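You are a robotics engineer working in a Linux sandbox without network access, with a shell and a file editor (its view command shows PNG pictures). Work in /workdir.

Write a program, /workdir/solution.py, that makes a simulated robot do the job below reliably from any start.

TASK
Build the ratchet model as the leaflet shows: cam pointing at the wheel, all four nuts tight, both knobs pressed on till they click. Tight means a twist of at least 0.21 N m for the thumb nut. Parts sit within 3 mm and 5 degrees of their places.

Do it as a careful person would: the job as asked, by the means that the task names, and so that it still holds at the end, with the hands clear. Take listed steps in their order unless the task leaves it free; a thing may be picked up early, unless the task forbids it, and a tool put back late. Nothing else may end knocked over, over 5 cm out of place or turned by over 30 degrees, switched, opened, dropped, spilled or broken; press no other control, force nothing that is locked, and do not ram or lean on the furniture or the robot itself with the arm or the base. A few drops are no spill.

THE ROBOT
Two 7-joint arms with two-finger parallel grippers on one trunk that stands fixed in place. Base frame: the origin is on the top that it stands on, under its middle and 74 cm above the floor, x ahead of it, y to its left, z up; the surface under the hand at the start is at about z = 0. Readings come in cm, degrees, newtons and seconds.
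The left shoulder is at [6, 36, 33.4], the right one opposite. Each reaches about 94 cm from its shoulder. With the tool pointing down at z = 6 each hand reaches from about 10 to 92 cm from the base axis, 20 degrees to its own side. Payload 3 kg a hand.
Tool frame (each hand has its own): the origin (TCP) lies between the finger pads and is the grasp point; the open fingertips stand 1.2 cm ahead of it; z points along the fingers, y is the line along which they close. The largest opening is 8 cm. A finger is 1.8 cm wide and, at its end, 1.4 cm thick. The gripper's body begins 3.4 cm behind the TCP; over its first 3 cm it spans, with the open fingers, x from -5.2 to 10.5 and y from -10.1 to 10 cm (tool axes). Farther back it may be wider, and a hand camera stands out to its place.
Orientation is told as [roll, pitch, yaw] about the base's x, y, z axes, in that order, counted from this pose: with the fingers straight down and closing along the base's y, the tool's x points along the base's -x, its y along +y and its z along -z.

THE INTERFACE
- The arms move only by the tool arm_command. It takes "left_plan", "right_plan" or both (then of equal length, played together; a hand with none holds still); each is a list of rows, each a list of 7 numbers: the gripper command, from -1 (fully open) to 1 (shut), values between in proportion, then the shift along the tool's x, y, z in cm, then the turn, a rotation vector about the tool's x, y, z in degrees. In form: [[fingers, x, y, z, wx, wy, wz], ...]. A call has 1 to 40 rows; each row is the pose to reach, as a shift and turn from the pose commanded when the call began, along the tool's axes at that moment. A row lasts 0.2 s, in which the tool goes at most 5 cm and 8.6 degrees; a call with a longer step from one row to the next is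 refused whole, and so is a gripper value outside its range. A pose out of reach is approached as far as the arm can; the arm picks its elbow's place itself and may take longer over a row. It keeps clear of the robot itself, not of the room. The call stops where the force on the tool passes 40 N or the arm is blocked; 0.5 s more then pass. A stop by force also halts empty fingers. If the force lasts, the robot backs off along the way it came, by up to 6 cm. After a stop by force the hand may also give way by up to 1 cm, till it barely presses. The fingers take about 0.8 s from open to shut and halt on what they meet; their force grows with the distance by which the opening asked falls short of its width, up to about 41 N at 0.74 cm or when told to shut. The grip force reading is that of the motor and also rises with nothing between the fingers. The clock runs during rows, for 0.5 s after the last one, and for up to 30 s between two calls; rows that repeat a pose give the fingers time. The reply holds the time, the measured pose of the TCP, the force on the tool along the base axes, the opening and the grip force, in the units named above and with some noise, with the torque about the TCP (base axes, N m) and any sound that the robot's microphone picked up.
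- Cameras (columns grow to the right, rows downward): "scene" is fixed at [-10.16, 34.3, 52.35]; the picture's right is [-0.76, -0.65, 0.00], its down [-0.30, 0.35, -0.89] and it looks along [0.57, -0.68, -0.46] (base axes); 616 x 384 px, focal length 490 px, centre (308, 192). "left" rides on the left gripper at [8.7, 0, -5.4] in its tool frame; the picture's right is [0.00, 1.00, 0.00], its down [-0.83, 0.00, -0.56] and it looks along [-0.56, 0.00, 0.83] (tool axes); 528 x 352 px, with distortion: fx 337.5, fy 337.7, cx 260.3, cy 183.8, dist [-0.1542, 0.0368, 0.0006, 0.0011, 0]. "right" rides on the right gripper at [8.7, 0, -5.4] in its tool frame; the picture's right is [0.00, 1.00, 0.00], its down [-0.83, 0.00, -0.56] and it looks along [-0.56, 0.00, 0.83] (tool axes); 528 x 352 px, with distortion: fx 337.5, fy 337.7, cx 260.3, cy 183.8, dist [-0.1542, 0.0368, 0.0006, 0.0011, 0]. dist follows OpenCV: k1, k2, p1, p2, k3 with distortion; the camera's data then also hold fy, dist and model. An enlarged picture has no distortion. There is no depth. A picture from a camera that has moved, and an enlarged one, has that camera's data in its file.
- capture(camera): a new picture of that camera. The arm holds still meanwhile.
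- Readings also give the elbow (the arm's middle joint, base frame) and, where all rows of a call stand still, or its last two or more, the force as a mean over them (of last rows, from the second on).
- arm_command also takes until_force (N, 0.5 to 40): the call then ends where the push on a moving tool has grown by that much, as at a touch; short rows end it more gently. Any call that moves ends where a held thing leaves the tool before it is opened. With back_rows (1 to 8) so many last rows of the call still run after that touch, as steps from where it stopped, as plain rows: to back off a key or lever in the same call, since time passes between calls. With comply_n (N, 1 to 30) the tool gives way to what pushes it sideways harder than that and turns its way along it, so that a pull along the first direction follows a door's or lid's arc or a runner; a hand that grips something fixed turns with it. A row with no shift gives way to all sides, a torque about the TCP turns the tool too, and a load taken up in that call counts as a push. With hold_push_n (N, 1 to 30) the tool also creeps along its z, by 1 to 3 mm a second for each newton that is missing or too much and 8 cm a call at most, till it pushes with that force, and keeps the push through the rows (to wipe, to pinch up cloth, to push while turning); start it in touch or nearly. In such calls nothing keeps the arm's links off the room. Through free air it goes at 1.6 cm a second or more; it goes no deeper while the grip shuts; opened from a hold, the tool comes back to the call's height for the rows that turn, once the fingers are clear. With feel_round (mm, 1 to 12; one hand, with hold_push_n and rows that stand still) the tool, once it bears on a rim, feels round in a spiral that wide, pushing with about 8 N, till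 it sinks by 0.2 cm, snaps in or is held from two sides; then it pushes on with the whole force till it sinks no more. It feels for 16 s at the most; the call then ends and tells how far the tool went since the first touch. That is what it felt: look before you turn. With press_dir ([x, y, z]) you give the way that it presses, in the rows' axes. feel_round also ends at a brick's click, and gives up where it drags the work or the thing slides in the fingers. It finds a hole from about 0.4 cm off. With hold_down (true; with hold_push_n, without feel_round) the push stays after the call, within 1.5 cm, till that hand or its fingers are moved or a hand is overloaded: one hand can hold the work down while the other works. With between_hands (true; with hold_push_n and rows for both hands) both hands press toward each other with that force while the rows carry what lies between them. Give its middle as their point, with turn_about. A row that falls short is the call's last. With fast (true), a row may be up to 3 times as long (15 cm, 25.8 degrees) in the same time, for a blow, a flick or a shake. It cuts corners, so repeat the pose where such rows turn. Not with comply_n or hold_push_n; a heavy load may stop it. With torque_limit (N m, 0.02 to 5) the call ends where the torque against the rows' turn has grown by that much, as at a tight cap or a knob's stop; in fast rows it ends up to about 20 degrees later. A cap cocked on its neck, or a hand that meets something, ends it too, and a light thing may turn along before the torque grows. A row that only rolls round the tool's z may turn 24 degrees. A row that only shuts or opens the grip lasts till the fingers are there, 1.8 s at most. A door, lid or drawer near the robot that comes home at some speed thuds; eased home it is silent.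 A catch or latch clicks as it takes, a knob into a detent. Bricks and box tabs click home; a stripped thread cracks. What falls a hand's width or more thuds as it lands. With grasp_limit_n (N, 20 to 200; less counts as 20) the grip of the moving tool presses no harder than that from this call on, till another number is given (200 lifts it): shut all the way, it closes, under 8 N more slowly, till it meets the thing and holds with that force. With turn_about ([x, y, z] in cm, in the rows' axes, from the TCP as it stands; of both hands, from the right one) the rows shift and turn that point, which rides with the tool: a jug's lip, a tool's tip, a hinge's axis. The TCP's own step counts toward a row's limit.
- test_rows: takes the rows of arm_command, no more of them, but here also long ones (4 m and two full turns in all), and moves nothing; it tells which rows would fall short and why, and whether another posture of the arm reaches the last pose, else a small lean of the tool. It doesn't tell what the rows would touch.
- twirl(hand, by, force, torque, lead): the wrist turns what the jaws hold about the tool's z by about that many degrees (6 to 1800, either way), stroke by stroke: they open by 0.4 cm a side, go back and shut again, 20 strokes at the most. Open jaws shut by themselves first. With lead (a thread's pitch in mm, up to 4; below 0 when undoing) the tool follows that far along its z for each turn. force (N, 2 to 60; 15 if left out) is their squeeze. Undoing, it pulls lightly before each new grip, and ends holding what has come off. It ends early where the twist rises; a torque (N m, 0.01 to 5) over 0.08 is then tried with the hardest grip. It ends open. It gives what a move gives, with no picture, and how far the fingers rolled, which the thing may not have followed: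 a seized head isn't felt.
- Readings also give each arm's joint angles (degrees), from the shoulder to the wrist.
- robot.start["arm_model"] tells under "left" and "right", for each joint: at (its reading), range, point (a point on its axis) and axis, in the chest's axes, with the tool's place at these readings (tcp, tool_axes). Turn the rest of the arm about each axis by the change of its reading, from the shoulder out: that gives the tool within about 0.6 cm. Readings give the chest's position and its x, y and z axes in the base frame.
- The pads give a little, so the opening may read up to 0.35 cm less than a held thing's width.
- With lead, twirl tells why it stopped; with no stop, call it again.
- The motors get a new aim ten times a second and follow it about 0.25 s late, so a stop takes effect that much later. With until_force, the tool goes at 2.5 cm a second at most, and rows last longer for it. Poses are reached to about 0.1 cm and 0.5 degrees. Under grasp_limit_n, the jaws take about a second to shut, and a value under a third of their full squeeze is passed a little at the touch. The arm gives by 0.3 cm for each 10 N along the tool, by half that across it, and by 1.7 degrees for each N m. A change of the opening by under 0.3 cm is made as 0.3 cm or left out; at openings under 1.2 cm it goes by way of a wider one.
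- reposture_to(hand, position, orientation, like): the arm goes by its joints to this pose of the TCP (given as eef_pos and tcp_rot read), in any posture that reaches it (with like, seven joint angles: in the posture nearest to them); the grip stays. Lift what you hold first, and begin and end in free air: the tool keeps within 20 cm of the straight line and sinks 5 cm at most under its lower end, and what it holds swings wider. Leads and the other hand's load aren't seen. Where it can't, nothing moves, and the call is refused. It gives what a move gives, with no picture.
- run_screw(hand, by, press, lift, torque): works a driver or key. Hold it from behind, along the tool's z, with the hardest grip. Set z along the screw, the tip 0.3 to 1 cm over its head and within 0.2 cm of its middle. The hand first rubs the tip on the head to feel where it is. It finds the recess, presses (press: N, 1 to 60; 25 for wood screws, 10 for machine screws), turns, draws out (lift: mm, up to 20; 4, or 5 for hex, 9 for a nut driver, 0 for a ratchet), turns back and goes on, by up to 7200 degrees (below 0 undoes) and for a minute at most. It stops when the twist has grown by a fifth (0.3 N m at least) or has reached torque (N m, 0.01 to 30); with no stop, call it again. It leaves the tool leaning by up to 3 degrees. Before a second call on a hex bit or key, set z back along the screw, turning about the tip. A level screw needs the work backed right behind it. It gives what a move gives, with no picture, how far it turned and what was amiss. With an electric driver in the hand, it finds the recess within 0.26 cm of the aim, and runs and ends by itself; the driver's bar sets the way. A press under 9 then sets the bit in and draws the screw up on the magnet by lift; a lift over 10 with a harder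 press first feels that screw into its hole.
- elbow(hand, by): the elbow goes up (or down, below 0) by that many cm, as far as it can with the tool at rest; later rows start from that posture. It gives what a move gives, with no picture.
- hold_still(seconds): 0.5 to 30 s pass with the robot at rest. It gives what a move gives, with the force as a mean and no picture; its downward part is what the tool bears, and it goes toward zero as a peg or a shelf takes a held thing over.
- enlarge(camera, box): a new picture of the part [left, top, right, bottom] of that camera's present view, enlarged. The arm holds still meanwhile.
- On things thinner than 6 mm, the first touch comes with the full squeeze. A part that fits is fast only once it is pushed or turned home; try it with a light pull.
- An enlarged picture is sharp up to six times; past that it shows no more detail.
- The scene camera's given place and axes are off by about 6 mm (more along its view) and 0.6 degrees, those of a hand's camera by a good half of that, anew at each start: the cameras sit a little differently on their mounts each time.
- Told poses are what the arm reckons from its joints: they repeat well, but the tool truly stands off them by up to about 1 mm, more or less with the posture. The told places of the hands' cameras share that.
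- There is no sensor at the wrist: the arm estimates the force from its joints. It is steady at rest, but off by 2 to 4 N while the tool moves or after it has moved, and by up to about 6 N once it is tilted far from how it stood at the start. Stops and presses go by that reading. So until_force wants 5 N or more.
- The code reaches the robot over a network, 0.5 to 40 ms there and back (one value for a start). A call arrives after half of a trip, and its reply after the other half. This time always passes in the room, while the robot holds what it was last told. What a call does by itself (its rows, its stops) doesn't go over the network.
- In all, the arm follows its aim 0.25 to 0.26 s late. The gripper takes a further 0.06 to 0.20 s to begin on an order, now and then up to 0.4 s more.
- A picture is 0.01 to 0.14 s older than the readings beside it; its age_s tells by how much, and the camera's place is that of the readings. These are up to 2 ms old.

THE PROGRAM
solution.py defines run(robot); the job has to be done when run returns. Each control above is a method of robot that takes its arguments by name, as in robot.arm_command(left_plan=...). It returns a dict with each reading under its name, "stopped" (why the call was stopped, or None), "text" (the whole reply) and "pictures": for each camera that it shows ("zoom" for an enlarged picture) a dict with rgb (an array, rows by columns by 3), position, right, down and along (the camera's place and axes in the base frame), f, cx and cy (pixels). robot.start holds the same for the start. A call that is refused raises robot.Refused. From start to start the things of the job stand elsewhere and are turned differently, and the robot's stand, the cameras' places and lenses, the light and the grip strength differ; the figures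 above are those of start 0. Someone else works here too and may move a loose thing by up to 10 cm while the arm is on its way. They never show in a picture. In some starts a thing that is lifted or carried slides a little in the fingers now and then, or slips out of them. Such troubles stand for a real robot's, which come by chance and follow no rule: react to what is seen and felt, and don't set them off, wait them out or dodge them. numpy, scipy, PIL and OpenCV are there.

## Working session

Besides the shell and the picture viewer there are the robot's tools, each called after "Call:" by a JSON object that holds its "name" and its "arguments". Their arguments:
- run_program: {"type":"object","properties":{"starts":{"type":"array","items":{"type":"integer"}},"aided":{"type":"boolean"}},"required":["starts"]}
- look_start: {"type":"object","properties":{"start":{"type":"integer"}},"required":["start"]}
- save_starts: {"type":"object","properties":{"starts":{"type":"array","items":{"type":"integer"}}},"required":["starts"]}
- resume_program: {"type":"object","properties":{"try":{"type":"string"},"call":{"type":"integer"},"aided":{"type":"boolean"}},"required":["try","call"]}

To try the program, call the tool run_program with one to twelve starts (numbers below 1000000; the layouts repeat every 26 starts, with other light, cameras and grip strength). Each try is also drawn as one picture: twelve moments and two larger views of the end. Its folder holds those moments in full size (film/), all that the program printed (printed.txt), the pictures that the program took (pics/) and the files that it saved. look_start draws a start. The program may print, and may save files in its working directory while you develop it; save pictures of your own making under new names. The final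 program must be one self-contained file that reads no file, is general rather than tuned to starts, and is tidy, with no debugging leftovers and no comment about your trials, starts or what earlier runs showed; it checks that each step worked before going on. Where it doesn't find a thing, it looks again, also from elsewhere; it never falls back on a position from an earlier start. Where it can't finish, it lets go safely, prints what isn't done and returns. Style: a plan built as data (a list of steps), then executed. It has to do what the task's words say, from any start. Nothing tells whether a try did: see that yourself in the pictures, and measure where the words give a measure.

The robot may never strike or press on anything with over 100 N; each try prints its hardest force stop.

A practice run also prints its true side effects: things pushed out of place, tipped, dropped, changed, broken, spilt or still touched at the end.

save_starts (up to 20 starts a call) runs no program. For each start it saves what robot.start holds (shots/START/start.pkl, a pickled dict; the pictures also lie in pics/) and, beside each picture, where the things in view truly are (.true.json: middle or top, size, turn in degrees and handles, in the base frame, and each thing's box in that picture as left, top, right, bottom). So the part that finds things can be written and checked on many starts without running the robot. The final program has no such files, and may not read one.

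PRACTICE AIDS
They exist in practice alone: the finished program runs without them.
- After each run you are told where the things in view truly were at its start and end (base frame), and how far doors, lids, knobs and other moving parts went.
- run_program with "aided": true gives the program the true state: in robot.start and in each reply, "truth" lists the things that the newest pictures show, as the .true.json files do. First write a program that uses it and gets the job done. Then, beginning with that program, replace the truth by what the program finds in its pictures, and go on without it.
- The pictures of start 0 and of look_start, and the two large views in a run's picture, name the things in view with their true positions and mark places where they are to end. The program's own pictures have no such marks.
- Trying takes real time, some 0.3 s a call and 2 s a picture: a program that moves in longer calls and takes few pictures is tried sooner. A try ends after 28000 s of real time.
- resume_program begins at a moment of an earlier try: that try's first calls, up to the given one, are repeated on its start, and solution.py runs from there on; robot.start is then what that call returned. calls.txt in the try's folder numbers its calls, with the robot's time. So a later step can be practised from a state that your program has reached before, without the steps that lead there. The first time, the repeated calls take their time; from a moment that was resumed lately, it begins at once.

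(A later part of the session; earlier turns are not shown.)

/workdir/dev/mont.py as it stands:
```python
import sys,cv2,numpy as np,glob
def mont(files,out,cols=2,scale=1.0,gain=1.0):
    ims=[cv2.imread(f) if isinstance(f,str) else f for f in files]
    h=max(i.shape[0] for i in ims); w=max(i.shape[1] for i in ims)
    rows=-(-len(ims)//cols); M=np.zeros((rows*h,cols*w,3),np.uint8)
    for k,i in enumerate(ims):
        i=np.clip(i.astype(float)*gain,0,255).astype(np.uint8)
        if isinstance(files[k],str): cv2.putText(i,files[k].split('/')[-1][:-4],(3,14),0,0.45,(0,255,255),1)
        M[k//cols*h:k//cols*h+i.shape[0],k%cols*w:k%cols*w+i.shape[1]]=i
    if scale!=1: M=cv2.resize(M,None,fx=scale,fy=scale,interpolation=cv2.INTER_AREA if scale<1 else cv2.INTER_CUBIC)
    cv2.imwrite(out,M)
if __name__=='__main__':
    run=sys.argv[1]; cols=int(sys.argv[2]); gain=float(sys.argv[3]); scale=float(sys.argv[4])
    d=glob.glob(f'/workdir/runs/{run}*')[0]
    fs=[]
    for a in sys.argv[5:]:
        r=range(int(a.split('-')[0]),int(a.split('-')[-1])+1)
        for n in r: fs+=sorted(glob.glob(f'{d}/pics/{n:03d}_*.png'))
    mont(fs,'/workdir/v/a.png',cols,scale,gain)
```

```bash
cd /workdir; cat dev/tail_log.py dev/off.py dev/ed.py dev/build.py; grep -n "" runs/063_start14/dbg.txt | cut -c1-200 | tail -60
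```

```text
import os,pickle,time,traceback,glob,copy,builtins
np.set_printoptions(suppress=True,precision=2,linewidth=200)
def pack(v):
    return dict(png=cv2.imencode('.jpg',v.rgb,[1,96])[1],tool=v.tool,opening=v.opening,joints=v.joints,other=v.other_joints,focal=v.focal,middle=v.middle,side=v.camera.arm.side,mount=v.camera.mount.copy(),tint=v.camera.tint)
LOG=[]; B=None; CK=[]; CLOCK=[0]; TRUTH=[[]]; DBG=open('dbg.txt','w'); NOTES=[]
def print(*a):
    builtins.print('%4.0f'%CLOCK[0],*a,file=DBG,flush=True)
    if a and not str(a[0]).startswith((' ','=')): NOTES.append('%.0f %s'%(CLOCK[0],' '.join(map(str,a))))
WORD={'base':'base','bush':'bush','wheel':'wheel','green pawl':'green','red pawl':'red m','cam':'cam','spring block':'block','spacer':'spacer','cover':'model cover','thumb nut':'nut','yellow knob':'yellow k','purple knob':'purple'}
def true_of(kind,frame):
    c=[t for t in TRUTH[0] if WORD[kind.name] in t['name']]
    return min(c,key=lambda t:length(np.array(t['centre'])-frame[:3,3]),default=None)
def DEBUG(tag,views,kind,frame,matches):
    LOG.append(dict(tag=tag,clock=CLOCK[0],views=[pack(v) for v in (views[:1] if tag=='identify' else views)],kind=kind.name,frame=frame,things=[(t.kind.name,t.frame) for t in B.room.things],matches=[(m.kind.name,m.frame,m.support,m.shown,m.score) for m in matches if m],truth=TRUTH[0]))
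    m=max(filter(None,matches),key=lambda m:m.score,default=None)
    if not m: return
    t=true_of(m.kind,m.frame)
    print('  ',len(LOG)-1,tag,m.kind.name,np.r_[m.frame[:3,3],yaw_of(m.frame)],'d',np.r_[(m.frame-frame)[:3,3],wrapped(yaw_of(m.frame)-yaw_of(frame))],'%.2f/%.2f'%(m.support,m.shown),'' if not t else 'T %s %s t%s'%(t['centre'],t['yaw'],t.get('tilt')))
_read=Arm.read
def _r(self,reply):
    CLOCK[0]=reply['clock']
    if reply.get('stopped') and 'as much as was asked' not in reply['stopped']: print('   STOP',reply['stopped'][:110])
    if 'heard' in reply.get('text',''): print('   SOUND',reply['text'].split('heard')[1][:40].split('\n')[0])
    return _read(self,reply)
Arm.read=_r
_cut=Camera.cut
def _k(self,box):
    reply=self.arm.robot.enlarge(camera=self.arm.side,box=[int(e) for e in box]); TRUTH[0]=reply.get('truth',[]); return View(reply['pictures']['zoom'],self)
Camera.cut=_k
_take=Builder.take
def _t(self,w):
    print('  take',w.thing.kind.name,w.arm.side,'lean %.0f lift %s cost %.0f/%.0f'%((180-tilt_of(w.take.tool))*np.sign(w.take.tool[2,0]),w.take.lift,w.take.cost,w.put.cost),'ROUGH'*w.rough); _take(self,w)
Builder.take=_t
def state(B):
    return dict(things=[(t.kind.name,t.frame,t.support,t.seat) for t in B.room.things],walls=list(B.room.walls),fixtures=B.room.fixtures,cams=[(a.camera.mount,a.camera.tint,a.camera.calibrated) for a in B.arms],
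      data=[{k:v for k,v in a.camera.data.items() if k!='rgb'} for a in B.arms],joints=B.arms[0].joints.copy(),fingers=[a.fingers for a in B.arms],clock=CLOCK[0],arm=B.arms.index(B.arm))
def checkpoint(i):
    B.arms[0].call('hold_still',seconds=0.55); CK.append(dict(step=i,**state(B))); print('== step',i,PLAN[i].words if i<len(PLAN) else '')
def restore(robot):
    for f in sorted(glob.glob('/workdir/runs/*/ckpt.pkl'))[::-1]:
        if f.split('start')[-1].split('/')[0]!=os.getcwd().split('start')[-1]: continue
        for c in sorted(pickle.load(open(f,'rb')),key=lambda c:abs(c['clock']-robot.start['clock'])):
            if abs(c['clock']-robot.start['clock'])<2+.03*c['clock'] and length(Chain('right').tool(c['joints'])[:3,3]-robot.start['right_eef_pos'])<1.5:
                print('restored',f[14:17],c['step'],c['clock'],robot.start['clock'])
                robot.start['pictures']={s:dict(d,rgb=np.zeros((352,528,3),'u1')) for s,d in zip(('right','left'),c['data'])}
                B=Builder(robot); KN={k.name:k for k in KINDS}; B.arm=B.arms[c['arm']]
                B.room.things=[Thing(KN[n],f,s,seat) for n,f,s,seat in c['things']]; B.room.walls=c['walls']; B.room.fixtures=c['fixtures']
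                for a,cam,fi in zip(B.arms,c['cams'],c['fingers']): a.camera.mount,a.camera.tint,a.camera.calibrated=cam; a.fingers=fi
                B.room.update(); return B,c['step']
    raise SystemExit('no checkpoint %s %s'%(robot.start['clock'],robot.start['right_eef_pos']))
def dump():
    if B.scene.stations: pickle.dump([[pack(v) for v in g] for g in B.scene.stations],open('survey.pkl','wb'))
    pickle.dump(dict(log=LOG,**state(B)),open('log.pkl','wb')); pickle.dump(CK,open('ckpt.pkl','wb'))
def run(robot):
    global B
    t=time.time(); i=0
    if robot.start['clock']>0: B,i=restore(robot)
    else: B=Builder(robot)
    try:
        for i in range(i,min(len(PLAN),int(globals().get('LAST',99)))):
            if i: checkpoint(i)
            if B.attempt(PLAN[i]): print('GAVE UP',i); break
            if i==0 and B.scene.missing(): print('missing',[k.name for k in B.scene.missing()])
        else: print('DONE')
    except Exception: print(traceback.format_exc()[-420:])
    import resource; print(' rss %d'%(resource.getrusage(0).ru_maxrss/1024),'cpu %.0f'%time.process_time()); print('real %.0fs'%(time.time()-t)); dump(); builtins.print(' | '.join(NOTES)[-900:])
_swing=Arm.swing
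def _s(self,a,b):
    try: _swing(self,a,b)
    except Trouble as e:
        if 'stopped on its way' in str(e) and not getattr(e,'seen',0):
            e.seen=1; print('   LEG',self.side,a.round(),b.round(),'at',self.joints.round(),'tool',self.tool[:3,3],'F',self.force,'gap %.1f'%self.gap(self.joints[None])[0],'other',self.other.joints.round())
        raise
Arm.swing=_s
_call=Arm.call
def _c(self,control,**a):
    q=self.joints.round()
    try: r=_call(self,control,**a)
    except Refusal as e:
        if control=='reposture_to':
            g=np.array(a['like'])*self.chain.signs+self.chain.zeros; print('   REF',q,'->',g.round(),np.round(a['position'],1),'guard %.1f>%.1f'%tuple(self.chain.guard_gap(np.array([q,g]),self.width)),'w',self.width)
        else: print('   REF',e)
        raise
    if 'out of reach' in r['text']: print('   SHORT',q,'->',self.joints.round(),self.tool[:3,3],'rows',np.round(a[self.side+'_plan'][-1],1),'guard %.1f'%self.chain.guard_gap(self.joints[None],self.width)[0],[l for l in r['text'].split('\n') if 'out of reach' in l][0][:200])
    return r
Arm.call=_c
import os,sys,time,pickle,glob,json,re; sys.path.insert(0,'/workdir/dev')
from lib import *
from mont import mont
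np.set_printoptions(precision=2,suppress=True,linewidth=170)
class Obj: pass
def world(s):
    r=Obj(); r.start=pickle.load(open(f'/workdir/shots/{s%26}/start.pkl','rb')); r.Refused=RuntimeError
    room=Room(); R=Arm(r,'right',room); L=Arm(r,'left',room); R.other,L.other=L,R
    return room,{'right':Camera(R),'left':Camera(L)}
def unpack(d,cams):
    v=View.__new__(View); v.camera=cams[d['side']]; v.tool=d['tool']; v.opening=d['opening']; v.joints=d['joints']; v.other_joints=d['other']
    v.rgb=cv2.imdecode(d['png'],1); v.size=np.array(v.rgb.shape[1::-1]); v.focal=d['focal']; v.middle=d['middle']
    return v
def survey(s):
    f=sorted(glob.glob(f'/workdir/runs/*_start{s}/survey.pkl'))[-1]
    room,cams=world(s)
    return room,cams,[[unpack(d,cams) for d in g] for g in pickle.load(open(f,'rb'))]
def bgr(v,gain=1): return np.clip(v.rgb[:,:,::-1]*float(gain),0,255).astype('u1').copy()
def truth(s):
    seen={}
    for f in glob.glob(f'/workdir/shots/{s%26}/pics/*.true.json'):
        d=json.load(open(f))
        for t in (d if isinstance(d,list) else d.get('things',d)): seen[(t['name'],tuple(t['centre']))]=t
    return list(seen.values())
def overlay(v,kind,frame,others=(),gain=1.3,k=1,reach=0.1):
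    im=bgr(v,gain)
    if k!=1: im=cv2.resize(im,None,fx=k,fy=k,interpolation=cv2.INTER_CUBIC)
    e=find_edges(v,kind,frame,others,reach)
    if len(e.points)==0: return im
    ok=e.strong&(np.abs(e.misses(frame))<np.hypot(.05,1.2*e.scales))
    for (u,w),o in zip((v.project(carry(frame,e.points))+.5)*k-.5,ok): cv2.circle(im,(int(round(u)),int(round(w))),1,(0,255,0) if o else (0,0,255),-1)
    return im
KN={k.name:k for k in KINDS}
def lastrun(s): return sorted(glob.glob(f'/workdir/runs/*_start{s}'))[-1]
def mapimg(s,D):
    room,cams,G=survey(s); top=0;n=0
    for g in G:
        a,seen=flatten(g,lambda v:v.smooth,MAP); top=top+a*seen[...,None]; n=n+seen
    im=np.clip(top/np.maximum(n,1)[...,None]*1.3,0,255)[...,::-1].astype('u1').copy()
    f=D['fixtures']>0; im[f]=im[f]*0.6+np.array([0,0,90])
    for nrm,o in D['walls']: im[np.abs(MAP[...,:2]@nrm-o)<.2]=(0,255,255)
    for name,fr,*_ in D["things"]:
        for p in KN[name].prisms:
            cv2.polylines(im,[np.int32(cell_of(carry(fr,p.corners([0])))[:,::-1]*16)],True,(255,255,0),1,shift=4)
    return im[::-1,::-1].copy()
def loadlog(s):
    D=pickle.load(open((s if isinstance(s,str) else lastrun(s))+'/log.pkl','rb')); return D
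def logviews(l,s=0):
    room,cams=world(s); vs=[unpack(d,cams) for d in l['views']]
    vs[0].camera.mount=l['views'][0]['mount'].copy(); vs[0].camera.tint=l['views'][0]['tint']; return vs
def logover(l,i=-1,gain=1.3):
    vs=logviews(l); m=max(l['matches'],key=lambda m:m[4]) if l['matches'] else (l['kind'],l['frame'],0,0)
    oth=[Thing(KN[n],f) for n,f in l['things'] if not (n==m[0] and apart(f,m[1])<1.5)]
    im=overlay(vs[i],KN[m[0]],m[1],oth,gain); cv2.putText(im,'%s %s %.2f'%(l['tag'],m[0],m[2]),(3,14),0,.5,(0,255,255),1); return im
def builder(run,step=None):
    d=rundir(run); s=int(d.split('start')[-1])
    c=loadlog(d) if step is None else [c for c in pickle.load(open(d+'/ckpt.pkl','rb')) if c['step']==step][0]
    r=Obj(); r.start=pickle.load(open(f'/workdir/shots/{s%26}/start.pkl','rb')); r.Refused=RuntimeError
    B=Builder(r); B.room.things=[Thing(KN[n],f,s,seat) for n,f,s,seat in c['things']]; B.room.walls=c['walls']; B.room.fixtures=c['fixtures']
    for a in B.arms: a.joints=a.rest.copy()
    B.room.update(); return B
def rundir(run): return '/workdir/runs/'+run if os.path.isdir('/workdir/runs/'+run) else sorted(glob.glob('/workdir/runs/%s*'%run))[-1]
def sub(f,a,b,n=1):
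    f='/workdir/'+f; s=open(f).read(); assert s.count(a)>=1,(f,a); assert n==0 or s.count(a)==n,(f,a,s.count(a)); open(f,'w').write(s.replace(a,b))
def between(f,a,b,new):
    f='/workdir/'+f; s=open(f).read(); assert s.count(a)==1,(f,a,s.count(a)); i=s.index(a); j=s.index(b,i) if b else len(s); open(f,'w').write(s[:i]+new+s[j:])
import sys,glob
# usage: build.py [extra tail file]; without: the final program
src=''.join(open(f).read() for f in sorted(glob.glob('/workdir/src/[0-9]*.py')))
open('/workdir/dev/lib.py','w').write(src+'DEBUG=None\n')
for t in sys.argv[1:]: src+='\n\n'+open(t).read()
open('/workdir/solution.py','w').write(src)
194:1248    125 inspect spring block [ 14.3  -49.1   -0.24 145.18] d [ -0.21  -0.22  -2.24 145.18] 0.82/1.00 T [14.5, -48.7, 1.1] 145.0 t0
195:1283    touch [-0.06  0.04  0.17] [-0.3 -0.9  2.1] [  27.2   22.2  -30.3 -169.1  124.   177.6    7.9]
196:1287    drawn [ 0.05 -0.02 -0.03] [-1.1 -2.4  1.2] [   1.6   20.4    2.8 -163.1  114.4  190.6   24.2]
197:1307    126 inspect spring block [ 14.38 -49.01   0.11 -34.66] d [ -0.16  -0.16  -1.89 -34.66] 0.89/1.00 T [14.5, -48.7, 1.1] 145.0 t0
198:1340    SHORT [-147.  -23.  148. -160.  147.  184.  -13.] -> [-134.  -24.  136. -168.  143.  175.   -9.] [ 20.25 -48.5    3.83] rows [-1.  -1.8 -6.7  0.8  0.2 -0.1 -0.1] guard 0.4 right hand out o
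199:1340    touch [1.22 0.47 0.58] [ 0.2 -1.8  1.5] [-134.5  -24.5  135.5 -168.5  143.2  175.2   -9.1]
200:1344    drawn [ 0.11 -0.02  0.46] [ 0.1 -0.6  1.8] [-144.8  -23.2  149.8 -160.8  138.2  183.9   -0.6]
201:1363    127 inspect spring block [ 14.39 -48.96   0.15 -34.77] d [ -0.14  -0.1   -1.85 -34.77] 0.93/1.00 T [14.5, -48.7, 1.1] 145.0 t0
202:1400    touch [-0.02 -0.    0.13] [ 0.8 -1.4  4.4] [  10.6   19.8  -19.1 -167.5  125.5  181.5   -3. ]
203:1404    drawn [ 0.12 -0.08 -0.07] [ 0.  -0.7  1.6] [  -6.2   20.6    7.9 -160.9  126.2  191.3    6. ]
204:1425    128 inspect spring block [ 14.28 -48.95   0.15 -34.94] d [ -0.01  -0.18  -1.85 -34.94] 0.96/1.00 T [14.4, -48.7, 1.1] 145.0 t0
205:1459    SHORT [  37.   20.  -30. -166.  119.  181.   22.] -> [  30.   19.  -39. -167.  150.  178.  -24.] [ 20.04 -48.57   3.88] rows [-1.  -2.2 -6.6  0.7 -0.2 -0.2 -0.4] guard 0.5 right hand out o
206:1459    touch [1.13 0.4  0.62] [ 1.  -0.7  0.5] [  29.9   19.4  -39.4 -166.6  149.8  178.1  -24. ]
207:1462    drawn [-0.07 -0.02  0.45] [ 0.5 -1.3  1.2] [  24.1   20.2  -25.7 -159.8  144.9  184.4  -11.6]
208:1483    129 inspect spring block [ 14.4  -48.83   0.62 -34.45] d [  0.01   0.03  -1.38 -34.45] 0.80/1.00 T [14.4, -48.7, 1.1] 145.0 t0
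209:1518    touch [-0.    0.04 -0.47] [ 1.2 -1.8  4.7] [  16.2   22.   -19.7 -166.5  128.3  182.3   -7.3]
210:1522    drawn [-0.03 -0.04 -0.68] [ 0.4 -1.2  1. ] [  -3.6   23.     5.8 -157.8  129.   193.5   -3.2]
211:1552    130 inspect spring block [  32.66  -52.96    4.47 -177.48] d [  -2.51    0.93    2.47 -177.48] 0.47/1.00 T [14.0, -51.1, 1.1] 160.0 t0
212:1583    131 inspect spring block [ 37.75 -13.76   1.61 -89.35] d [ -0.63  -0.26  -0.39 -89.35] 0.92/0.64 T [37.4, -13.8, 2.7] -89.0 t0
213:1606    132 inspect spring block [ 54.66 -17.76   0.75  85.5 ] d [-0.48 -0.19 -1.25 85.5 ] 0.56/1.00 T [37.4, -13.8, 2.7] -89.0 t0
214:1606   take yellow knob right lean 0 lift [ 0.   0.  10.5] cost 12/25 
215:1623    133 hover yellow knob [ 46.73 -16.39  -0.01   0.72] d [-0.17  0.2  -0.01  2.5 ] 0.84/1.00 
216:1628    134 grasp yellow knob [ 46.78 -16.36  -0.03  -1.04] d [ 0.06  0.04 -0.02  0.74] 0.72/0.82 
217:1631    width 2.51 29.9
218:1635    REF [  41.   15.    1. -120.  -32.  189.   71.] -> [  60.   10.  -59. -149. -161.  207.   59.] [ 32.5 -32.7  12.3] guard 26.3>7.1 w 2.51
219:1635    REF [  41.   15.    1. -120.  -32.  189.   71.] -> [  51.   13.  -29. -135.  -95.  198.   64.] [48.1 -4.2 19.5] guard 26.3>14.7 w 2.51
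220:1652 put the spring block beside the red pawl: no way was found to bring the spring block to its place
221:1676    135 findbase base [ 32.51 -11.9    0.04 -90.09] d [-0.04  0.18  0.14  0.04] 1.00/0.35 T [32.5, -12.0, 3.7] -90.0 t0
222:1676    136 base base [ 32.5  -11.89  -0.08 -90.08] d [-0.01  0.   -0.11  0.  ] 1.00/1.00 T [32.5, -12.0, 3.7] -90.0 t0
223:1676    137 placed red pawl [ 29.5  -16.68   1.69 -90.28] d [ 0.01  0.01  0.16 -0.2 ] 0.96/0.75 T [29.5, -14.6, 2.7] -89.0 t0
224:1676    placed [-0.01  0.01  0.16 -0.2 ]
225:1676 put the spring block beside the red pawl: no way was found to bring the spring block to its place
226:1696    138 findbase base [ 32.54 -11.87   0.02 -90.1 ] d [ 0.04  0.02  0.1  -0.01] 1.00/0.34 T [32.5, -12.0, 3.7] -90.0 t0
227:1696    139 base base [ 32.53 -11.87  -0.09 -90.08] d [-0.01  0.01 -0.11  0.02] 1.00/1.00 T [32.5, -12.0, 3.7] -90.0 t0
228:1696    140 placed red pawl [ 29.51 -16.69   1.5  -90.29] d [-0.02 -0.03 -0.01 -0.21] 0.94/0.75 T [29.5, -14.6, 2.7] -89.0 t0
229:1696    placed [ 0.03 -0.02 -0.01 -0.21]
230:1696 put the spring block beside the red pawl: no way was found to bring the spring block to its place
231:1716    141 findbase base [ 32.54 -11.87   0.02 -90.09] d [ 0.01 -0.01  0.11 -0.02] 1.00/0.34 T [32.5, -12.0, 3.7] -90.0 t0
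232:1716    142 base base [ 32.53 -11.87  -0.09 -90.1 ] d [-0.01  0.   -0.11 -0.  ] 1.00/1.00 T [32.5, -12.0, 3.7] -90.0 t0
233:1716    143 placed red pawl [ 29.52 -16.67   1.61 -90.32] d [-0.   -0.    0.09 -0.22] 0.95/0.75 T [29.5, -14.6, 2.7] -89.0 t0
234:1716    placed [ 0.   -0.    0.09 -0.22]
235:1716 put the spring block beside the red pawl: no way was found to bring the spring block to its place
236:1736    144 findbase base [ 32.54 -11.87   0.02 -90.09] d [ 0.01 -0.    0.11  0.  ] 1.00/0.34 T [32.5, -12.0, 3.7] -90.0 t0
237:1736    145 base base [ 32.53 -11.87  -0.09 -90.1 ] d [-0.01  0.01 -0.11 -0.01] 1.00/1.00 T [32.5, -12.0, 3.7] -90.0 t0
238:1736    146 placed red pawl [ 29.49 -16.71   1.3  -90.15] d [-0.04 -0.05 -0.21 -0.05] 0.95/0.56 T [29.5, -14.6, 2.7] -89.0 t0
239:1736    placed [ 0.05 -0.04 -0.21 -0.05]
240:1736 put the spring block beside the red pawl: no way was found to bring the spring block to its place
241:1755    147 findbase base [ 32.54 -11.87   0.02 -90.09] d [ 0.01 -0.01  0.11  0.01] 1.00/0.34 T [32.5, -12.0, 3.7] -90.0 t0
242:1755    148 base base [ 32.53 -11.87  -0.09 -90.08] d [-0.01  0.   -0.11  0.01] 1.00/1.00 T [32.5, -12.0, 3.7] -90.0 t0
243:1755    149 placed red pawl [ 29.52 -16.67   1.56 -90.31] d [-0.01 -0.01  0.05 -0.22] 0.95/0.75 T [29.5, -14.6, 2.7] -89.0 t0
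244:1755    placed [ 0.01 -0.01  0.05 -0.22]
245:1755 put the spring block beside the red pawl: no way was found to bring the spring block to its place
246:1775    150 findbase base [ 32.54 -11.87   0.02 -90.09] d [ 0.01 -0.01  0.11 -0.01] 1.00/0.34 T [32.5, -12.0, 3.7] -90.0 t0
247:1775    151 base base [ 32.53 -11.87  -0.09 -90.09] d [-0.01  0.   -0.11  0.  ] 1.00/1.00 T [32.5, -12.0, 3.7] -90.0 t0
248:1775    152 placed red pawl [ 29.49 -16.72   1.31 -90.15] d [-0.04 -0.06 -0.2  -0.06] 0.95/0.56 T [29.5, -14.6, 2.7] -89.0 t0
249:1775    placed [ 0.06 -0.04 -0.2  -0.06]
250:1775 put the spring block beside the red pawl: no way was found to bring the spring block to its place
251:1775 GAVE UP 8
252:1775  rss 392 cpu 736
253:1775 real 2016s
```

```bash
cd /workdir; grep -n "" runs/063_start14/dbg.txt | cut -c1-190 | sed -n 140,194p; ls runs/063_start14 | head
```

```text
140: 477    width 2.91 29.6
141: 483    REF [ 115.   34.  -76. -143.  -22.  149.    2.] -> [ 120.   26.  -86. -147. -134.  190. -138.] [ 37.7 -13.8  13.4] guard 9.3>4.7 w 2.91
142: 489    102 hold spring block [ 37.64 -13.71  10.46 -90.72] d [-0.06  0.03 -0.01 -0.88] 0.96/0.82 T [37.3, -13.7, 11.6] -90.0 t1
143: 489    103 base base [ 32.53 -11.95  -0.03 -90.18] d [ 0.   -0.01  0.   -0.03] 1.00/0.33 T [32.5, -12.0, 3.7] -90.0 t0
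144: 493    104 hold spring block [ 37.72 -13.74   3.81 -90.32] d [ 0.03  0.01 -0.01 -0.05] 0.84/0.81 T [37.4, -13.8, 5.0] -89.0 t0
145: 493    105 base base [ 32.56 -11.97  -0.07 -90.2 ] d [ 0.03 -0.02 -0.03 -0.01] 1.00/0.27 T [32.5, -12.0, 3.7] -90.0 t0
146: 497    down 0.03 [-0.5 -0.6 -1.4]
147: 501    106 base base [ 32.6  -11.99  -0.06 -90.25] d [ 0.04 -0.02  0.   -0.05] 1.00/0.27 T [32.5, -12.0, 3.7] -90.0 t0
148: 501    107 placed spring block [ 37.71 -13.75   1.62 -89.43] d [-0.08  0.06  0.08  0.82] 1.00/0.78 T [37.4, -13.8, 2.7] -89.0 t0
149: 501    placed [-0.06 -0.08  0.08  0.82]
150: 502 == step 8 put the spring block beside the red pawl
151: 502    108 base base [ 32.6  -11.99  -0.06 -90.26] d [-0.    0.   -0.   -0.02] 1.00/0.27 T [32.5, -12.0, 3.7] -90.0 t0
152: 502    109 placed red pawl [ 29.58 -16.78   1.54 -90.26] d [0. 0. 0. 0.] 0.00/0.00 T [29.5, -14.6, 2.7] -89.0 t0
153: 508    110 base base [ 32.53 -11.98  -0.   -90.18] d [-0.07  0.01  0.06  0.08] 1.00/0.93 T [32.5, -12.0, 3.7] -90.0 t0
154: 508    111 placed red pawl [ 29.48 -16.78   1.64 -90.32] d [-0.03 -0.01  0.04 -0.14] 0.90/0.69 T [29.5, -14.6, 2.7] -89.0 t0
155: 508    placed [ 0.01 -0.03  0.04 -0.14]
156: 536    touch [-0.02 -0.05  0.14] [ 1.2 -0.9  0.9] [   2.7   16.7  -12.4 -167.7  129.9  181.4  -12.4]
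157: 541    drawn [0.   0.03 0.  ] [-1.1 -0.8  0.6] [  -7.    18.6    9.4 -161.4  131.3  188.8   -2.9]
158: 565    112 inspect spring block [ 14.37 -47.67   0.1  -37.06] d [ -0.16  -0.09  -1.9  -37.06] 0.90/1.00 T [14.5, -47.3, 1.1] 143.0 t0
159: 607    touch [-0.   -0.02  0.2 ] [-0.1 -0.4  0.7] [  14.    21.9  -19.2 -164.7  137.7  183.9  -12.1]
160: 611    drawn [-0.    0.04 -0.01] [ 1.1 -1.6 -0.7] [   2.8   23.1   -1.3 -155.8  140.6  192.8   -9.2]
161: 637    113 inspect spring block [ 14.34 -47.65   0.03 -37.33] d [ -0.1   -0.12  -1.97 -37.33] 0.95/1.00 T [14.5, -47.3, 1.1] 143.0 t0
162: 675    touch [0.02 0.04 0.15] [-1.  -0.1  3.2] [  12.5   19.1  -17.7 -168.5  123.9  181.3    3.2]
163: 680    drawn [ 0.07 -0.04 -0.01] [-1.4 -0.7  0. ] [ -13.2   20.9   14.8 -160.6  122.1  193.3   10.6]
164: 705    114 inspect spring block [ 14.34 -47.6    0.23 -37.13] d [ -0.07  -0.09  -1.77 -37.13] 0.95/1.00 T [14.5, -47.3, 1.1] 143.0 t0
165: 744    touch [0.03 0.09 0.15] [-0.4 -1.   1. ] [   1.5   18.8   -9.  -166.5  128.6  184.2   -8. ]
166: 749    drawn [ 0.   -0.03  0.03] [ 1.3 -1.   1.9] [ -16.2   21.8   14.9 -157.6  132.   193.9   -6.3]
167: 775    115 inspect spring block [ 14.35 -47.59   0.14 -37.34] d [ -0.06  -0.15  -1.86 -37.34] 0.93/1.00 T [14.5, -47.3, 1.1] 143.0 t0
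168: 815    touch [-0.06  0.05  0.09] [ 1.5 -1.2  4.6] [  -4.1   19.3   -5.4 -166.4  124.9  185.7    0.2]
169: 819    drawn [ 0.04 -0.02 -0.08] [-0.5 -3.4 -0.4] [ -14.9   22.1   15.  -158.7  131.1  194.2    2.5]
170: 845    116 inspect spring block [ 14.2  -47.49   0.2  -37.09] d [ -0.01  -0.09  -1.8  -37.09] 0.93/1.00 T [14.3, -47.2, 1.1] 143.0 t0
171: 885    touch [-0.03  0.01  0.16] [ 0.6 -0.1  0.7] [  -3.3   17.5   -6.2 -167.2  128.1  183.6   -7.1]
172: 889    drawn [ 0.09 -0.01 -0.12] [ 1.1 -3.4  0.8] [ -12.5   20.4   14.  -160.   131.8  191.3   -1.3]
173: 915    117 inspect spring block [ 14.17 -47.52   0.19 -36.77] d [ -0.14  -0.02  -1.81 -36.77] 0.94/1.00 T [14.3, -47.2, 1.1] 143.0 t0
174: 958    touch [0.09 0.08 0.13] [-0.5 -3.1  1.2] [   5.    18.7  -10.7 -167.7  125.7  183.3   -0.9]
175: 962    drawn [-0.07  0.02 -0.02] [-0.1 -2.7  2.1] [ -12.3   21.2   13.9 -159.6  126.9  193.     4. ]
176: 987    118 inspect spring block [ 14.15 -47.51   0.12 -36.99] d [ -0.09  -0.09  -1.88 -36.99] 0.95/1.00 T [14.3, -47.2, 1.1] 143.0 t0
177:1029    touch [-0.01  0.06  0.16] [ 0.9 -1.8  4. ] [   1.2   17.9   -9.2 -167.3  127.8  183.2   -6.6]
178:1033    drawn [ 0.07  0.   -0.08] [-0.5 -2.2  1.5] [ -12.6   21.2   13.  -158.7  129.7  192.6   -1. ]
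179:1063    119 inspect spring block [ 14.34 -48.66   0.19 -33.75] d [  0.02  -0.2   -1.81 -33.75] 0.74/1.00 T [14.4, -48.3, 1.1] 145.0 t0
180:1102    SHORT [  32.   23.  -34. -168.  136.  179.   -2.] -> [  32.   24.  -33. -167.  136.  178.   -1.] [ 19.18 -48.67   3.07] rows [-1.   0.2  0.1  1.1 -0.   0.   0. ] guard 0.3 right 
181:1102    touch [-0.03  0.12  0.19] [ 1.5 -2.   2.5] [  31.8   24.3  -33.3 -167.3  136.   178.2   -1.4]
182:1106    drawn [-0.03 -0.04 -0.13] [-0.3 -1.6  1.4] [  17.1   23.   -12.3 -159.   133.4  188.8    6.8]
183:1124    120 inspect spring block [ 14.47 -48.73   0.61 -35.17] d [ -0.07   0.07  -1.39 -35.17] 0.72/1.00 T [14.6, -48.6, 1.1] 145.0 t0
184:1161    touch [ 0.01 -0.05 -0.48] [ 0.6 -1.7  3.1] [   4.2   20.2  -12.3 -166.7  122.   184.3    9.8]
185:1165    drawn [ 0.01  0.03 -0.72] [ 0.8 -2.   1.4] [ -11.4   22.4   12.6 -159.2  126.8  194.1   13.3]
186:1186    121 inspect spring block [ 14.37 -48.92   0.15 -34.72] d [ -0.1   -0.11  -1.85 -34.72] 0.89/1.00 T [14.5, -48.6, 1.1] 145.0 t0
187:1186 put the spring block beside the red pawl: no way was found to bring the spring block to its place
188:1197    122 findbase base [ 32.54 -12.07   0.02 -90.16] d [ 0.01 -0.09  0.02  0.02] 1.00/0.34 T [32.5, -12.0, 3.7] -90.0 t0
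189:1197    123 base base [ 32.55 -12.08  -0.1  -90.13] d [ 0.01 -0.   -0.12  0.03] 1.00/1.00 T [32.5, -12.0, 3.7] -90.0 t0
190:1197    124 placed red pawl [ 29.51 -16.84   1.59 -90.37] d [-0.03  0.03  0.09 -0.24] 0.96/0.75 T [29.5, -14.6, 2.7] -89.0 t0
191:1197    placed [-0.03 -0.03  0.09 -0.24]
192:1225    touch [-0.01  0.09  0.15] [-0.1 -0.3  2.1] [  26.3   20.7  -36.3 -166.7  148.1  177.2  -24.1]
193:1229    drawn [-0.01 -0.01  0.03] [ 0.5 -0.7  1.5] [  21.2   21.1  -21.7 -158.6  149.2  185.2  -16.2]
194:1248    125 inspect spring block [ 14.3  -49.1   -0.24 145.18] d [ -0.21  -0.22  -2.24 145.18] 0.82/1.00 T [14.5, -48.7, 1.1] 145.0 t0
calls.txt
ckpt.pkl
dbg.txt
film
film.png
log.pkl
pics
printed.txt
solution.py
survey.pkl
```

Call:
{"name": "look_start", "arguments": {"start": 14}}

```text
clock: 0.0
left_eef_pos: [55.53, -7.04, 33.15]
left_tcp_rot: [0.0, 0.0, 0.0]
left_ft_force: [0.0, 0.0, 0.0]
left_torque: [0.0, 0.0, 0.0]
left_grip_width: 8.0
left_finger_force: 0.0
left_joint angles: [37.4, 19.1, 4.2, 92.9, -1.5, 68.0, 41.9]
left_elbow: [20.02, 24.49, 60.57]
right_eef_pos: [34.61, -44.72, 28.99]
right_tcp_rot: [0.0, 0.0, 0.0]
right_ft_force: [0.0, 0.0, 0.0]
right_torque: [0.0, 0.0, 0.0]
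right_grip_width: 8.0
right_finger_force: 0.0
right_joint angles: [1.5, -46.7, -18.8, 164.1, -15.4, 61.9, -4.2]
right_elbow: [-11.48, -39.11, 60.79]
chest position: [0.0, -0.02, 33.41]
chest axes: [[1.0, 0.0004, 0.0], [-0.0004, 1.0, 0.0], [0.0, 0.0, 1.0]]
pictures: runs/064_start14/pics/000_scene.png, runs/064_start14/pics/000_right.png, runs/064_start14/pics/000_left.png
```

```bash
cd /workdir/dev; cat study.py; cat terms.py; cat diag.py | head -60; ls ../runs/063_start14/film
```

```text
from terms import *
EXTRA={0:[('cover',42.5,-17,-90)],10:[('cover',42.5,13,-90)],6:[('red pawl',18.8,-69.0,82)],11:[('cam',14.9,14.8,-45)],12:[('cam',28.8,5.2,-55)],14:[('spring block',14.3,-47.6,143)],20:[('spring block',24.95,-80.9,-43)]}
def setup(s):
    c=pickle.load(open(f'/workdir/v/map{s}.pkl','rb'))
    r=Obj(); r.start=pickle.load(open(f'/workdir/shots/{s%26}/start.pkl','rb')); r.Refused=RuntimeError
    B=Builder(r); B.room.things=[Thing(KN[n],f,su) for n,f,su,_ in c['things']]; B.room.walls=c['walls']; B.room.fixtures=c['fixtures']
    for n,x,y,a in EXTRA.get(s,[]):
        if KN[n] in B.scene.missing(): B.room.things.append(Thing(KN[n],upright(x,y,0,a)))
    for a in B.arms: a.joints=a.rest.copy()
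    B.room.update(); return B
def tag(w):
    l=180-tilt_of(w.take.tool); l*=np.sign(w.take.tool[2,0]+1e-9)
    return '%s%.0f%s'%(w.arm.side[0],l,'~'*w.rough+'_'*int(w.take.lift[2]<8)+'/'*int(length(w.take.lift[:2])>1))
def study(s):
    B=setup(s); out=[]; t0=time.time()
    def goto(arm,q,what):
        B.room.update([arm.load]); arm.other.joints=arm.other.rest.copy(); t=time.time()
        try: arm.route(q)
        except Trouble: out.append('\n   !path(%s) %s -> %s\n'%(what,say(arm,arm.joints,False),say(arm,q,False)))
        if time.time()-t>4: out.append('slow(%s %.0f)'%(what,time.time()-t))
        arm.joints=q.copy(); B.arm=arm
    def take(w):
        goto(w.arm,w.take.hover,'take '+w.thing.kind.name[:4]); w.arm.load,w.arm.grip=w.thing,inverse(w.thing.frame)@w.take.tool; w.arm.grip=inverse(w.arm.grip)
        goto(w.arm,w.put.hover,'put '+w.thing.kind.name[:4]); w.arm.load=None; w.thing.frame=levelled(w.put.tool@w.arm.grip)
        if 180-tilt_of(w.take.tool)>25 or w.arm.side=='left' or w.take.lift[2]<8 or length(w.take.lift[:2])>1: out.append('%s:%s'%(w.thing.kind.name[:3],tag(w)))
        B.last=w.thing
    def relay(w): out.append('>'+w.thing.kind.name[:3]+'~'*w.rough); take(w); w.thing.frame[2,3]=0
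    def draw(h):
        goto(h.arm,h.take.hover,'haul'); n=round(length(h.shift)); out.append('H%d'%n); B.scene.move_base(drawn_along(B.base.frame,h.post,h.shift/length(h.shift),n)[-1])
    def slide(th,arm,ap,shift): goto(arm,ap.hover,'slide'); out.append('SLIDE'); th.frame=pose(-shift)@th.frame
    B.slide_out=slide
    B.take,B.relay,B.draw_base=take,relay,draw; B.scene.find=lambda *a:0
    for i,step in enumerate(PLAN):
        try:
            if step.action is Builder.make_room: B.make_room(*step.arguments)
            if step.action is Builder.put:
                p=step.arguments[0]; B.fetch(p); B.last.seat=raised(p.seat,p.rest); B.scene.move_base(B.base.frame)
            if step.action is Builder.tighten:
                pl=Planner(B.room,B.seated(step.arguments[0])); o=[x for a in B.arms if (x:=pl.sweep(a))]
                if not o or max(x[2] for x in o)<150: out.append('!sweep%s'%[int(x[2]) for x in o])
        except Trouble as e: out.append('!%d %s'%(i,e)); break
    import resource
    return '%d (%.0fs %dM) '%(s,time.time()-t0,resource.getrusage(0).ru_maxrss/1024)+' '.join(out)
if __name__=='__main__':
    from multiprocessing import Pool
    for l in Pool(2).imap(study,[int(a) for a in sys.argv[1:]] or range(26)): print(l,flush=True)
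from off import *
N='table wall mast other oguard guard hand fore'.split()
def terms(arm,q,working=True):
    keep=np.min; got=[]
    def spy(a,*k,**kw):
        if isinstance(a,list) and len(a)==8: got.append(np.array(a))
        return keep(a,*k,**kw)
    np.min=spy
    try: arm.gap(q,working=working,other=arm.other.rest)
    finally: np.min=keep
    return got[-1]
def say(arm,q,w=True): 
    t=terms(arm,q[None],w)[:,0]; return '%s %s %s'%(q.round().astype(int),arm.chain.tool(q)[:3,3].round(1),' '.join('%s %.1f'%(n,v) for n,v in zip(N,t) if v<5))
from terms import *
def diag(B,thing,leans=LEANS,step=15):
    P=Planner(B.room,thing); k=thing.kind
    for arm in B.arms:
        for lean in leans:
            tools=np.array([f@grip_for(k,y,lean) for y in k.closing or (0,) for f in ([thing.frame] if k.closing else [thing.frame@upright(0,0,0,a) for a in range(0,360,step)])])
            c=P.hand_costs(tools,k.width+.8,[thing]); ok=tools[c<np.inf]
            s='%s %d hand %d'%(arm.side,lean,len(ok))
            if len(ok):
                q=np.vstack([arm.chain.postures(t) for t in ok]); s+=' post %d'%len(q)
                if len(q):
                    g=arm.gap(q,working=True,other=arm.other.rest); s+=' roomy %d best %s'%((g>.3).sum(),say(arm,q[g.argmax()]))
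                    q=q[g>.3]
                    if len(q):
                        t=arm.chain.tool(q)
                        s+=' rises '+str([int((arm.rises(q,a*np.cross(t[:,:3,1],(0,0,1))+(0,0,u))[1]<np.inf).sum()) for a,u in LIFTS])
            print(s)
if __name__=='__main__':
    B=builder('061_start11'); diag(B,B.scene.things(BUSH)[0],step=5)
00_0s.png
01_49s.png
02_88s.png
03_143s.png
04_213s.png
05_391s.png
06_556s.png
07_813s.png
08_1015s.png
09_1278s.png
10_1504s.png
11_1776s.png
```

View /workdir/runs/064_start14/pics/000_scene.png

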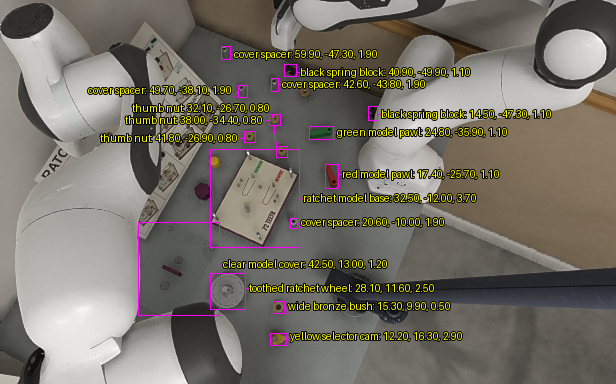

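View /workdir/runs/063_start14/film/07_813s.png

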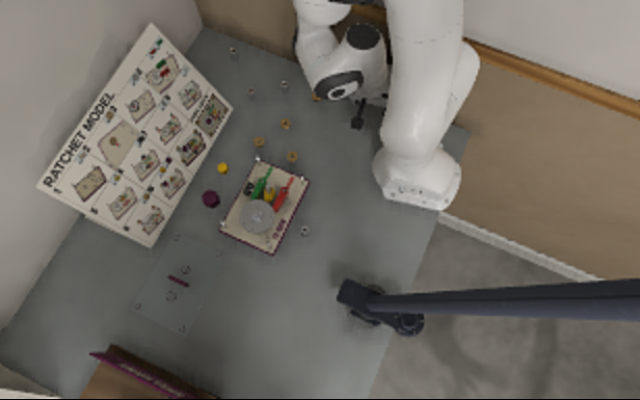

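```bash
cd /workdir; cat runs/06*/dbg.txt | grep SOUND | cut -c6- | sort | uniq -c; grep -h -B3 -A3 "SOUND" runs/063_start17/dbg.txt | cut -c1-150 | tail -40; grep -h "SHORT\|REF" runs/063_start{12,20,15,22}/dbg.txt | cut -c1-220 | head -40
```

```text
     74    SOUND : snap
    140    SOUND : thud
      4    SOUND : thud, thud
1646    down 0.89 [ 1.4 -0.9  2.1]
1647    down 0.88 [0.9 0.1 2.6]
1653    STOP stopped in row 3 (right hand): it sank and bears again, or is held from two sides; the commanded pose is now t
1653    SOUND : snap
1653    STOP stopped in row 3 (right hand): it sank and bears again, or is held from two sides; the commanded pose is now t
1653    SOUND : snap
1654    down -0.30 [ 1.4 -0.8  0.8]
1657    229 base base [ 34.33 -40.24  -0.02 -94.65] d [-0.01 -0.    0.01  0.02] 0.98/0.63 T [34.3, -40.2, 3.7] -95.0 t0
1657    230 placed yellow knob [ 34.06 -43.17   6.   116.38] d [-0.03  0.06 -0.26  1.02] 0.88/1.00 
 291    REF [   1.   -1.   28. -155.  -72.  181.   47.] -> [   8.  -10.   -8. -163. -156.  206.  125.] [ 26.2 -28.7  15.4] guard 6.4>3.6 w 1.13
 364    REF [ -82.  -19.   27. -169. -148.  187. -154.] -> [ -76.  -24.   46. -156.  -61.  145. -151.] [ 38.7 -64.4  26.3] guard 3.7>3.2 w 2.9
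 446    REF [ -25.    2.  -24. -154. -152.  209.  -80.] -> [   4.  -10.  -26. -163.    2.  203.  -12.] [ 51.8 -53.9  28.3] guard 6.1>9.5 w 1.73
 446    REF [ -25.    2.  -24. -154. -152.  209.  -80.] -> [ -11.   -4.  -25. -158.  -75.  206.  -46.] [ 48.6 -45.8  23.2] guard 6.1>7.9 w 1.73
 450    REF [ -19.   -3.  -17. -158.  -75.  207.  -46.] -> [   4.  -10.  -26. -163.    2.  203.  -12.] [ 51.8 -53.9  28.3] guard 8.7>9.5 w 1.73
 454    REF [   3.  -10.  -25. -163.    2.  204.  -12.] -> [  33.  -22.  -27. -171.  155.  198.   57.] [ 25.  -36.2  13.9] guard 9.4>3.3 w 1.73
 454    REF [   3.  -10.  -25. -163.    2.  204.  -12.] -> [  19.  -16.  -26. -167.   78.  201.   22.] [ 39.4 -53.8  20.8] guard 9.4>9.3 w 1.73
 468    SHORT [  33.  -14.  -28. -172.  156.  189.   55.] -> [  33.  -13.  -28. -172.  156.  188.   55.] [ 25.22 -36.25  10.64] rows [ 1.  -1.4 -0.   6.1  0.1 -0.2  0.1] guard 3.5 right hand out of reach, approached as f
 470    REF [  32.  -22.  -26. -172.  156.  197.   55.] -> [   3.  -10.  -24. -163.    1.  203.  -12.] [ 51.7 -54.1  28.3] guard 3.4>9.7 w 1.73
 474    REF [  13.  -15.  -21. -167.   77.  199.   23.] -> [   3.  -10.  -24. -163.    1.  203.  -12.] [ 51.7 -54.1  28.3] guard 10.3>9.7 w 1.73
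 479    REF [   2.  -10.  -23. -162.    1.  203.  -12.] -> [ -27.    2.  -22. -154. -153.  209.  -79.] [ 27.5 -49.2  13.9] guard 10.1>6.2 w 1.73
 479    REF [   2.  -10.  -23. -162.    1.  203.  -12.] -> [ -12.   -4.  -23. -158.  -76.  206.  -46.] [ 48.6 -45.8  23.2] guard 10.1>8.1 w 1.73
 482    REF [ -12.   -4.  -23. -158.  -77.  206.  -44.] -> [ -27.    2.  -22. -154. -153.  209.  -79.] [ 27.5 -49.2  13.9] guard 8.1>6.2 w 1.73
 647    REF [  29.   -7.   12. -144.  -18.  137.   -0.] -> [  82.   -9.  -62. -122. -148.  194. -103.] [ 54.5 -10.7  37.6] guard 16.6>16.6 w 0.99
 650    REF [  53.   -8.  -22. -133.  -83.  166.  -51.] -> [  82.   -9.  -62. -122. -148.  194. -103.] [ 54.5 -10.7  37.6] guard 17.3>16.6 w 0.99
 652    REF [  65.   -8.  -40. -127. -117.  181.  -75.] -> [  82.   -9.  -62. -122. -148.  194. -103.] [ 54.5 -10.7  37.6] guard 15.6>16.6 w 0.99
 780    REF [  15.    5.  -20. -153.  -81.  182.   94.] -> [  55.   11.  -48. -146. -162.  208.  135.] [ 33.8 -29.8  12.2] guard 10.1>9.0 w 2.71
 136    REF [   1.    5.  -15. -152.  -80.  183.   -8.] -> [  68.   13.  -41. -143. -162.  209.   27.] [ 31.5 -19.8  12.1] guard 11.0>12.5 w 2.72
 328    SHORT [  70.   10.   32. -164.  156.  201.   53.] -> [  71.   11.   31. -164.  154.  200.   54.] [  7.24 -21.38   7.82] rows [ 0.2  0.8 -0.   3.7  0.1  0.1  0.3] guard 0.9 right hand out of reach, approached as f
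 330    SHORT [  71.   11.   31. -164.  154.  200.   54.] -> [  58.    4.   41. -164.  165.  206.   40.] [  7.24 -21.36  10.65] rows [ 0.2 -1.  -0.  -4.6  0.  -0.   0. ] guard 1.6 right hand out of reach, approached as f
 345    REF [  36.   -0.   34. -157.  150.  192.   54.] -> [  45.   10.   53. -164.  158.  204.   60.] [  7.2 -21.4   9.3] guard 9.7>0.7 w 7.99
 346    REF [  43.    5.   41. -160.  154.  198.   59.] -> [  45.   10.   53. -164.  158.  204.   60.] [  7.2 -21.4   9.3] guard 6.4>0.7 w 7.99
 347    REF [  46.    7.   45. -162.  157.  201.   58.] -> [  45.   10.   53. -164.  158.  204.   60.] [  7.2 -21.4   9.3] guard 3.2>0.7 w 7.99
 409    REF [ -51.    8.   -6. -145.    1.  153.   92.] -> [ -72.   11.   48. -145.  162.  208.  -60.] [ 31.1 -50.2  12.4] guard 18.8>9.9 w 1.92
 412    REF [ -63.   10.   22. -145.   82.  180.   15.] -> [ -72.   11.   48. -145.  162.  208.  -60.] [ 31.1 -50.2  12.4] guard 17.0>9.9 w 1.92
 522    REF [  23.    2.    2. -150.    0.  152.  130.] -> [  21.  -10.  -12. -162. -126.  183.   18.] [ 36.1 -22.4  15.1] guard 16.8>6.9 w 2.93
 525    REF [  18.   -4.   -1. -156.  -62.  168.   74.] -> [  21.  -10.  -12. -162. -126.  183.   18.] [ 36.1 -22.4  15.1] guard 10.2>6.9 w 2.93
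 580    REF [  21.    7.  -45. -166.  -22.  200.  -29.] -> [  24.   -6.    7. -161.  -28.  133. -162.] [ 33.9 -24.6  12.4] guard 5.0>9.4 w 3.16
 580    REF [  21.    7.  -45. -166.  -22.  200.  -29.] -> [  21.    0.  -18. -163.  -25.  167.  -96.] [ 42.5 -32.3  10.2] guard 5.0>10.2 w 3.16
 628    REF [ -46.   13.   76. -150.  152.  209. -127.] -> [ -35.    4.   37. -156.   76.  183.  -57.] [ 47.3 -43.2  13.2] guard 5.1>10.1 w 2.93
 667    REF [ -27.    5.   -7. -146.  -78.  170.  -20.] -> [ -33.   -0.  -12. -156. -153.  208.  -75.] [ 27.6 -46.4  13.9] guard 13.9>5.0 w 1.74
 667    REF [ -27.    5.   -7. -146.  -78.  170.  -20.] -> [ -30.    2.   -9. -151. -116.  189.  -48.] [ 41.9 -51.9  14.4] guard 13.9>11.5 w 1.74
 889    REF [  10.  -11.  -35. -158.  -70.  177.  -46.] -> [  39.   13.  -70. -151. -153.  208. -131.] [ 30.5 -46.4  12.2] guard 7.3>5.4 w 2.72
 889    REF [  10.  -11.  -35. -158.  -70.  177.  -46.] -> [  25.    1.  -53. -154. -113.  192.  -88.] [ 43.1 -42.4  14.8] guard 7.3>3.0 w 2.72
1084    REF [  71.   14.  -44. -143. -160.  209.  -63.] -> [  32.    3.  -27. -154.  -82.  184.   41.] [ 46.2 -22.6  14. ] guard 8.1>8.7 w 2.72
1086    REF [  51.    8.  -35. -149. -120.  196.  -12.] -> [  32.    3.  -27. -154.  -82.  184.   41.] [ 46.2 -22.6  14. ] guard 7.9>8.7 w 2.72
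  90    REF [  46.   12.    1. -140.   -0.  152.  120.] -> [  22.   13.   43. -144.  161.  208.  -44.] [ 21.1 -10.4  11.9] guard 20.9>10.0 w 2.52
  92    REF [  33.   13.   23. -142.   78.  180.   40.] -> [  22.   13.   43. -144.  161.  208.  -44.] [ 21.1 -10.4  11.9] guard 17.9>10.0 w 2.52
 182    REF [  33.   -6.  -36. -162.  158.  200.  103.] -> [  54.    5.  -17. -149.   80.  178.  -25.] [ 47.6 -15.3  15.5] guard 4.7>18.0 w 1.22
 182    REF [  33.   -6.  -36. -162.  158.  200.  103.] -> [  43.   -1.  -27. -156.  119.  189.   39.] [ 41.8 -36.   13.9] guard 4.7>10.6 w 1.22
```

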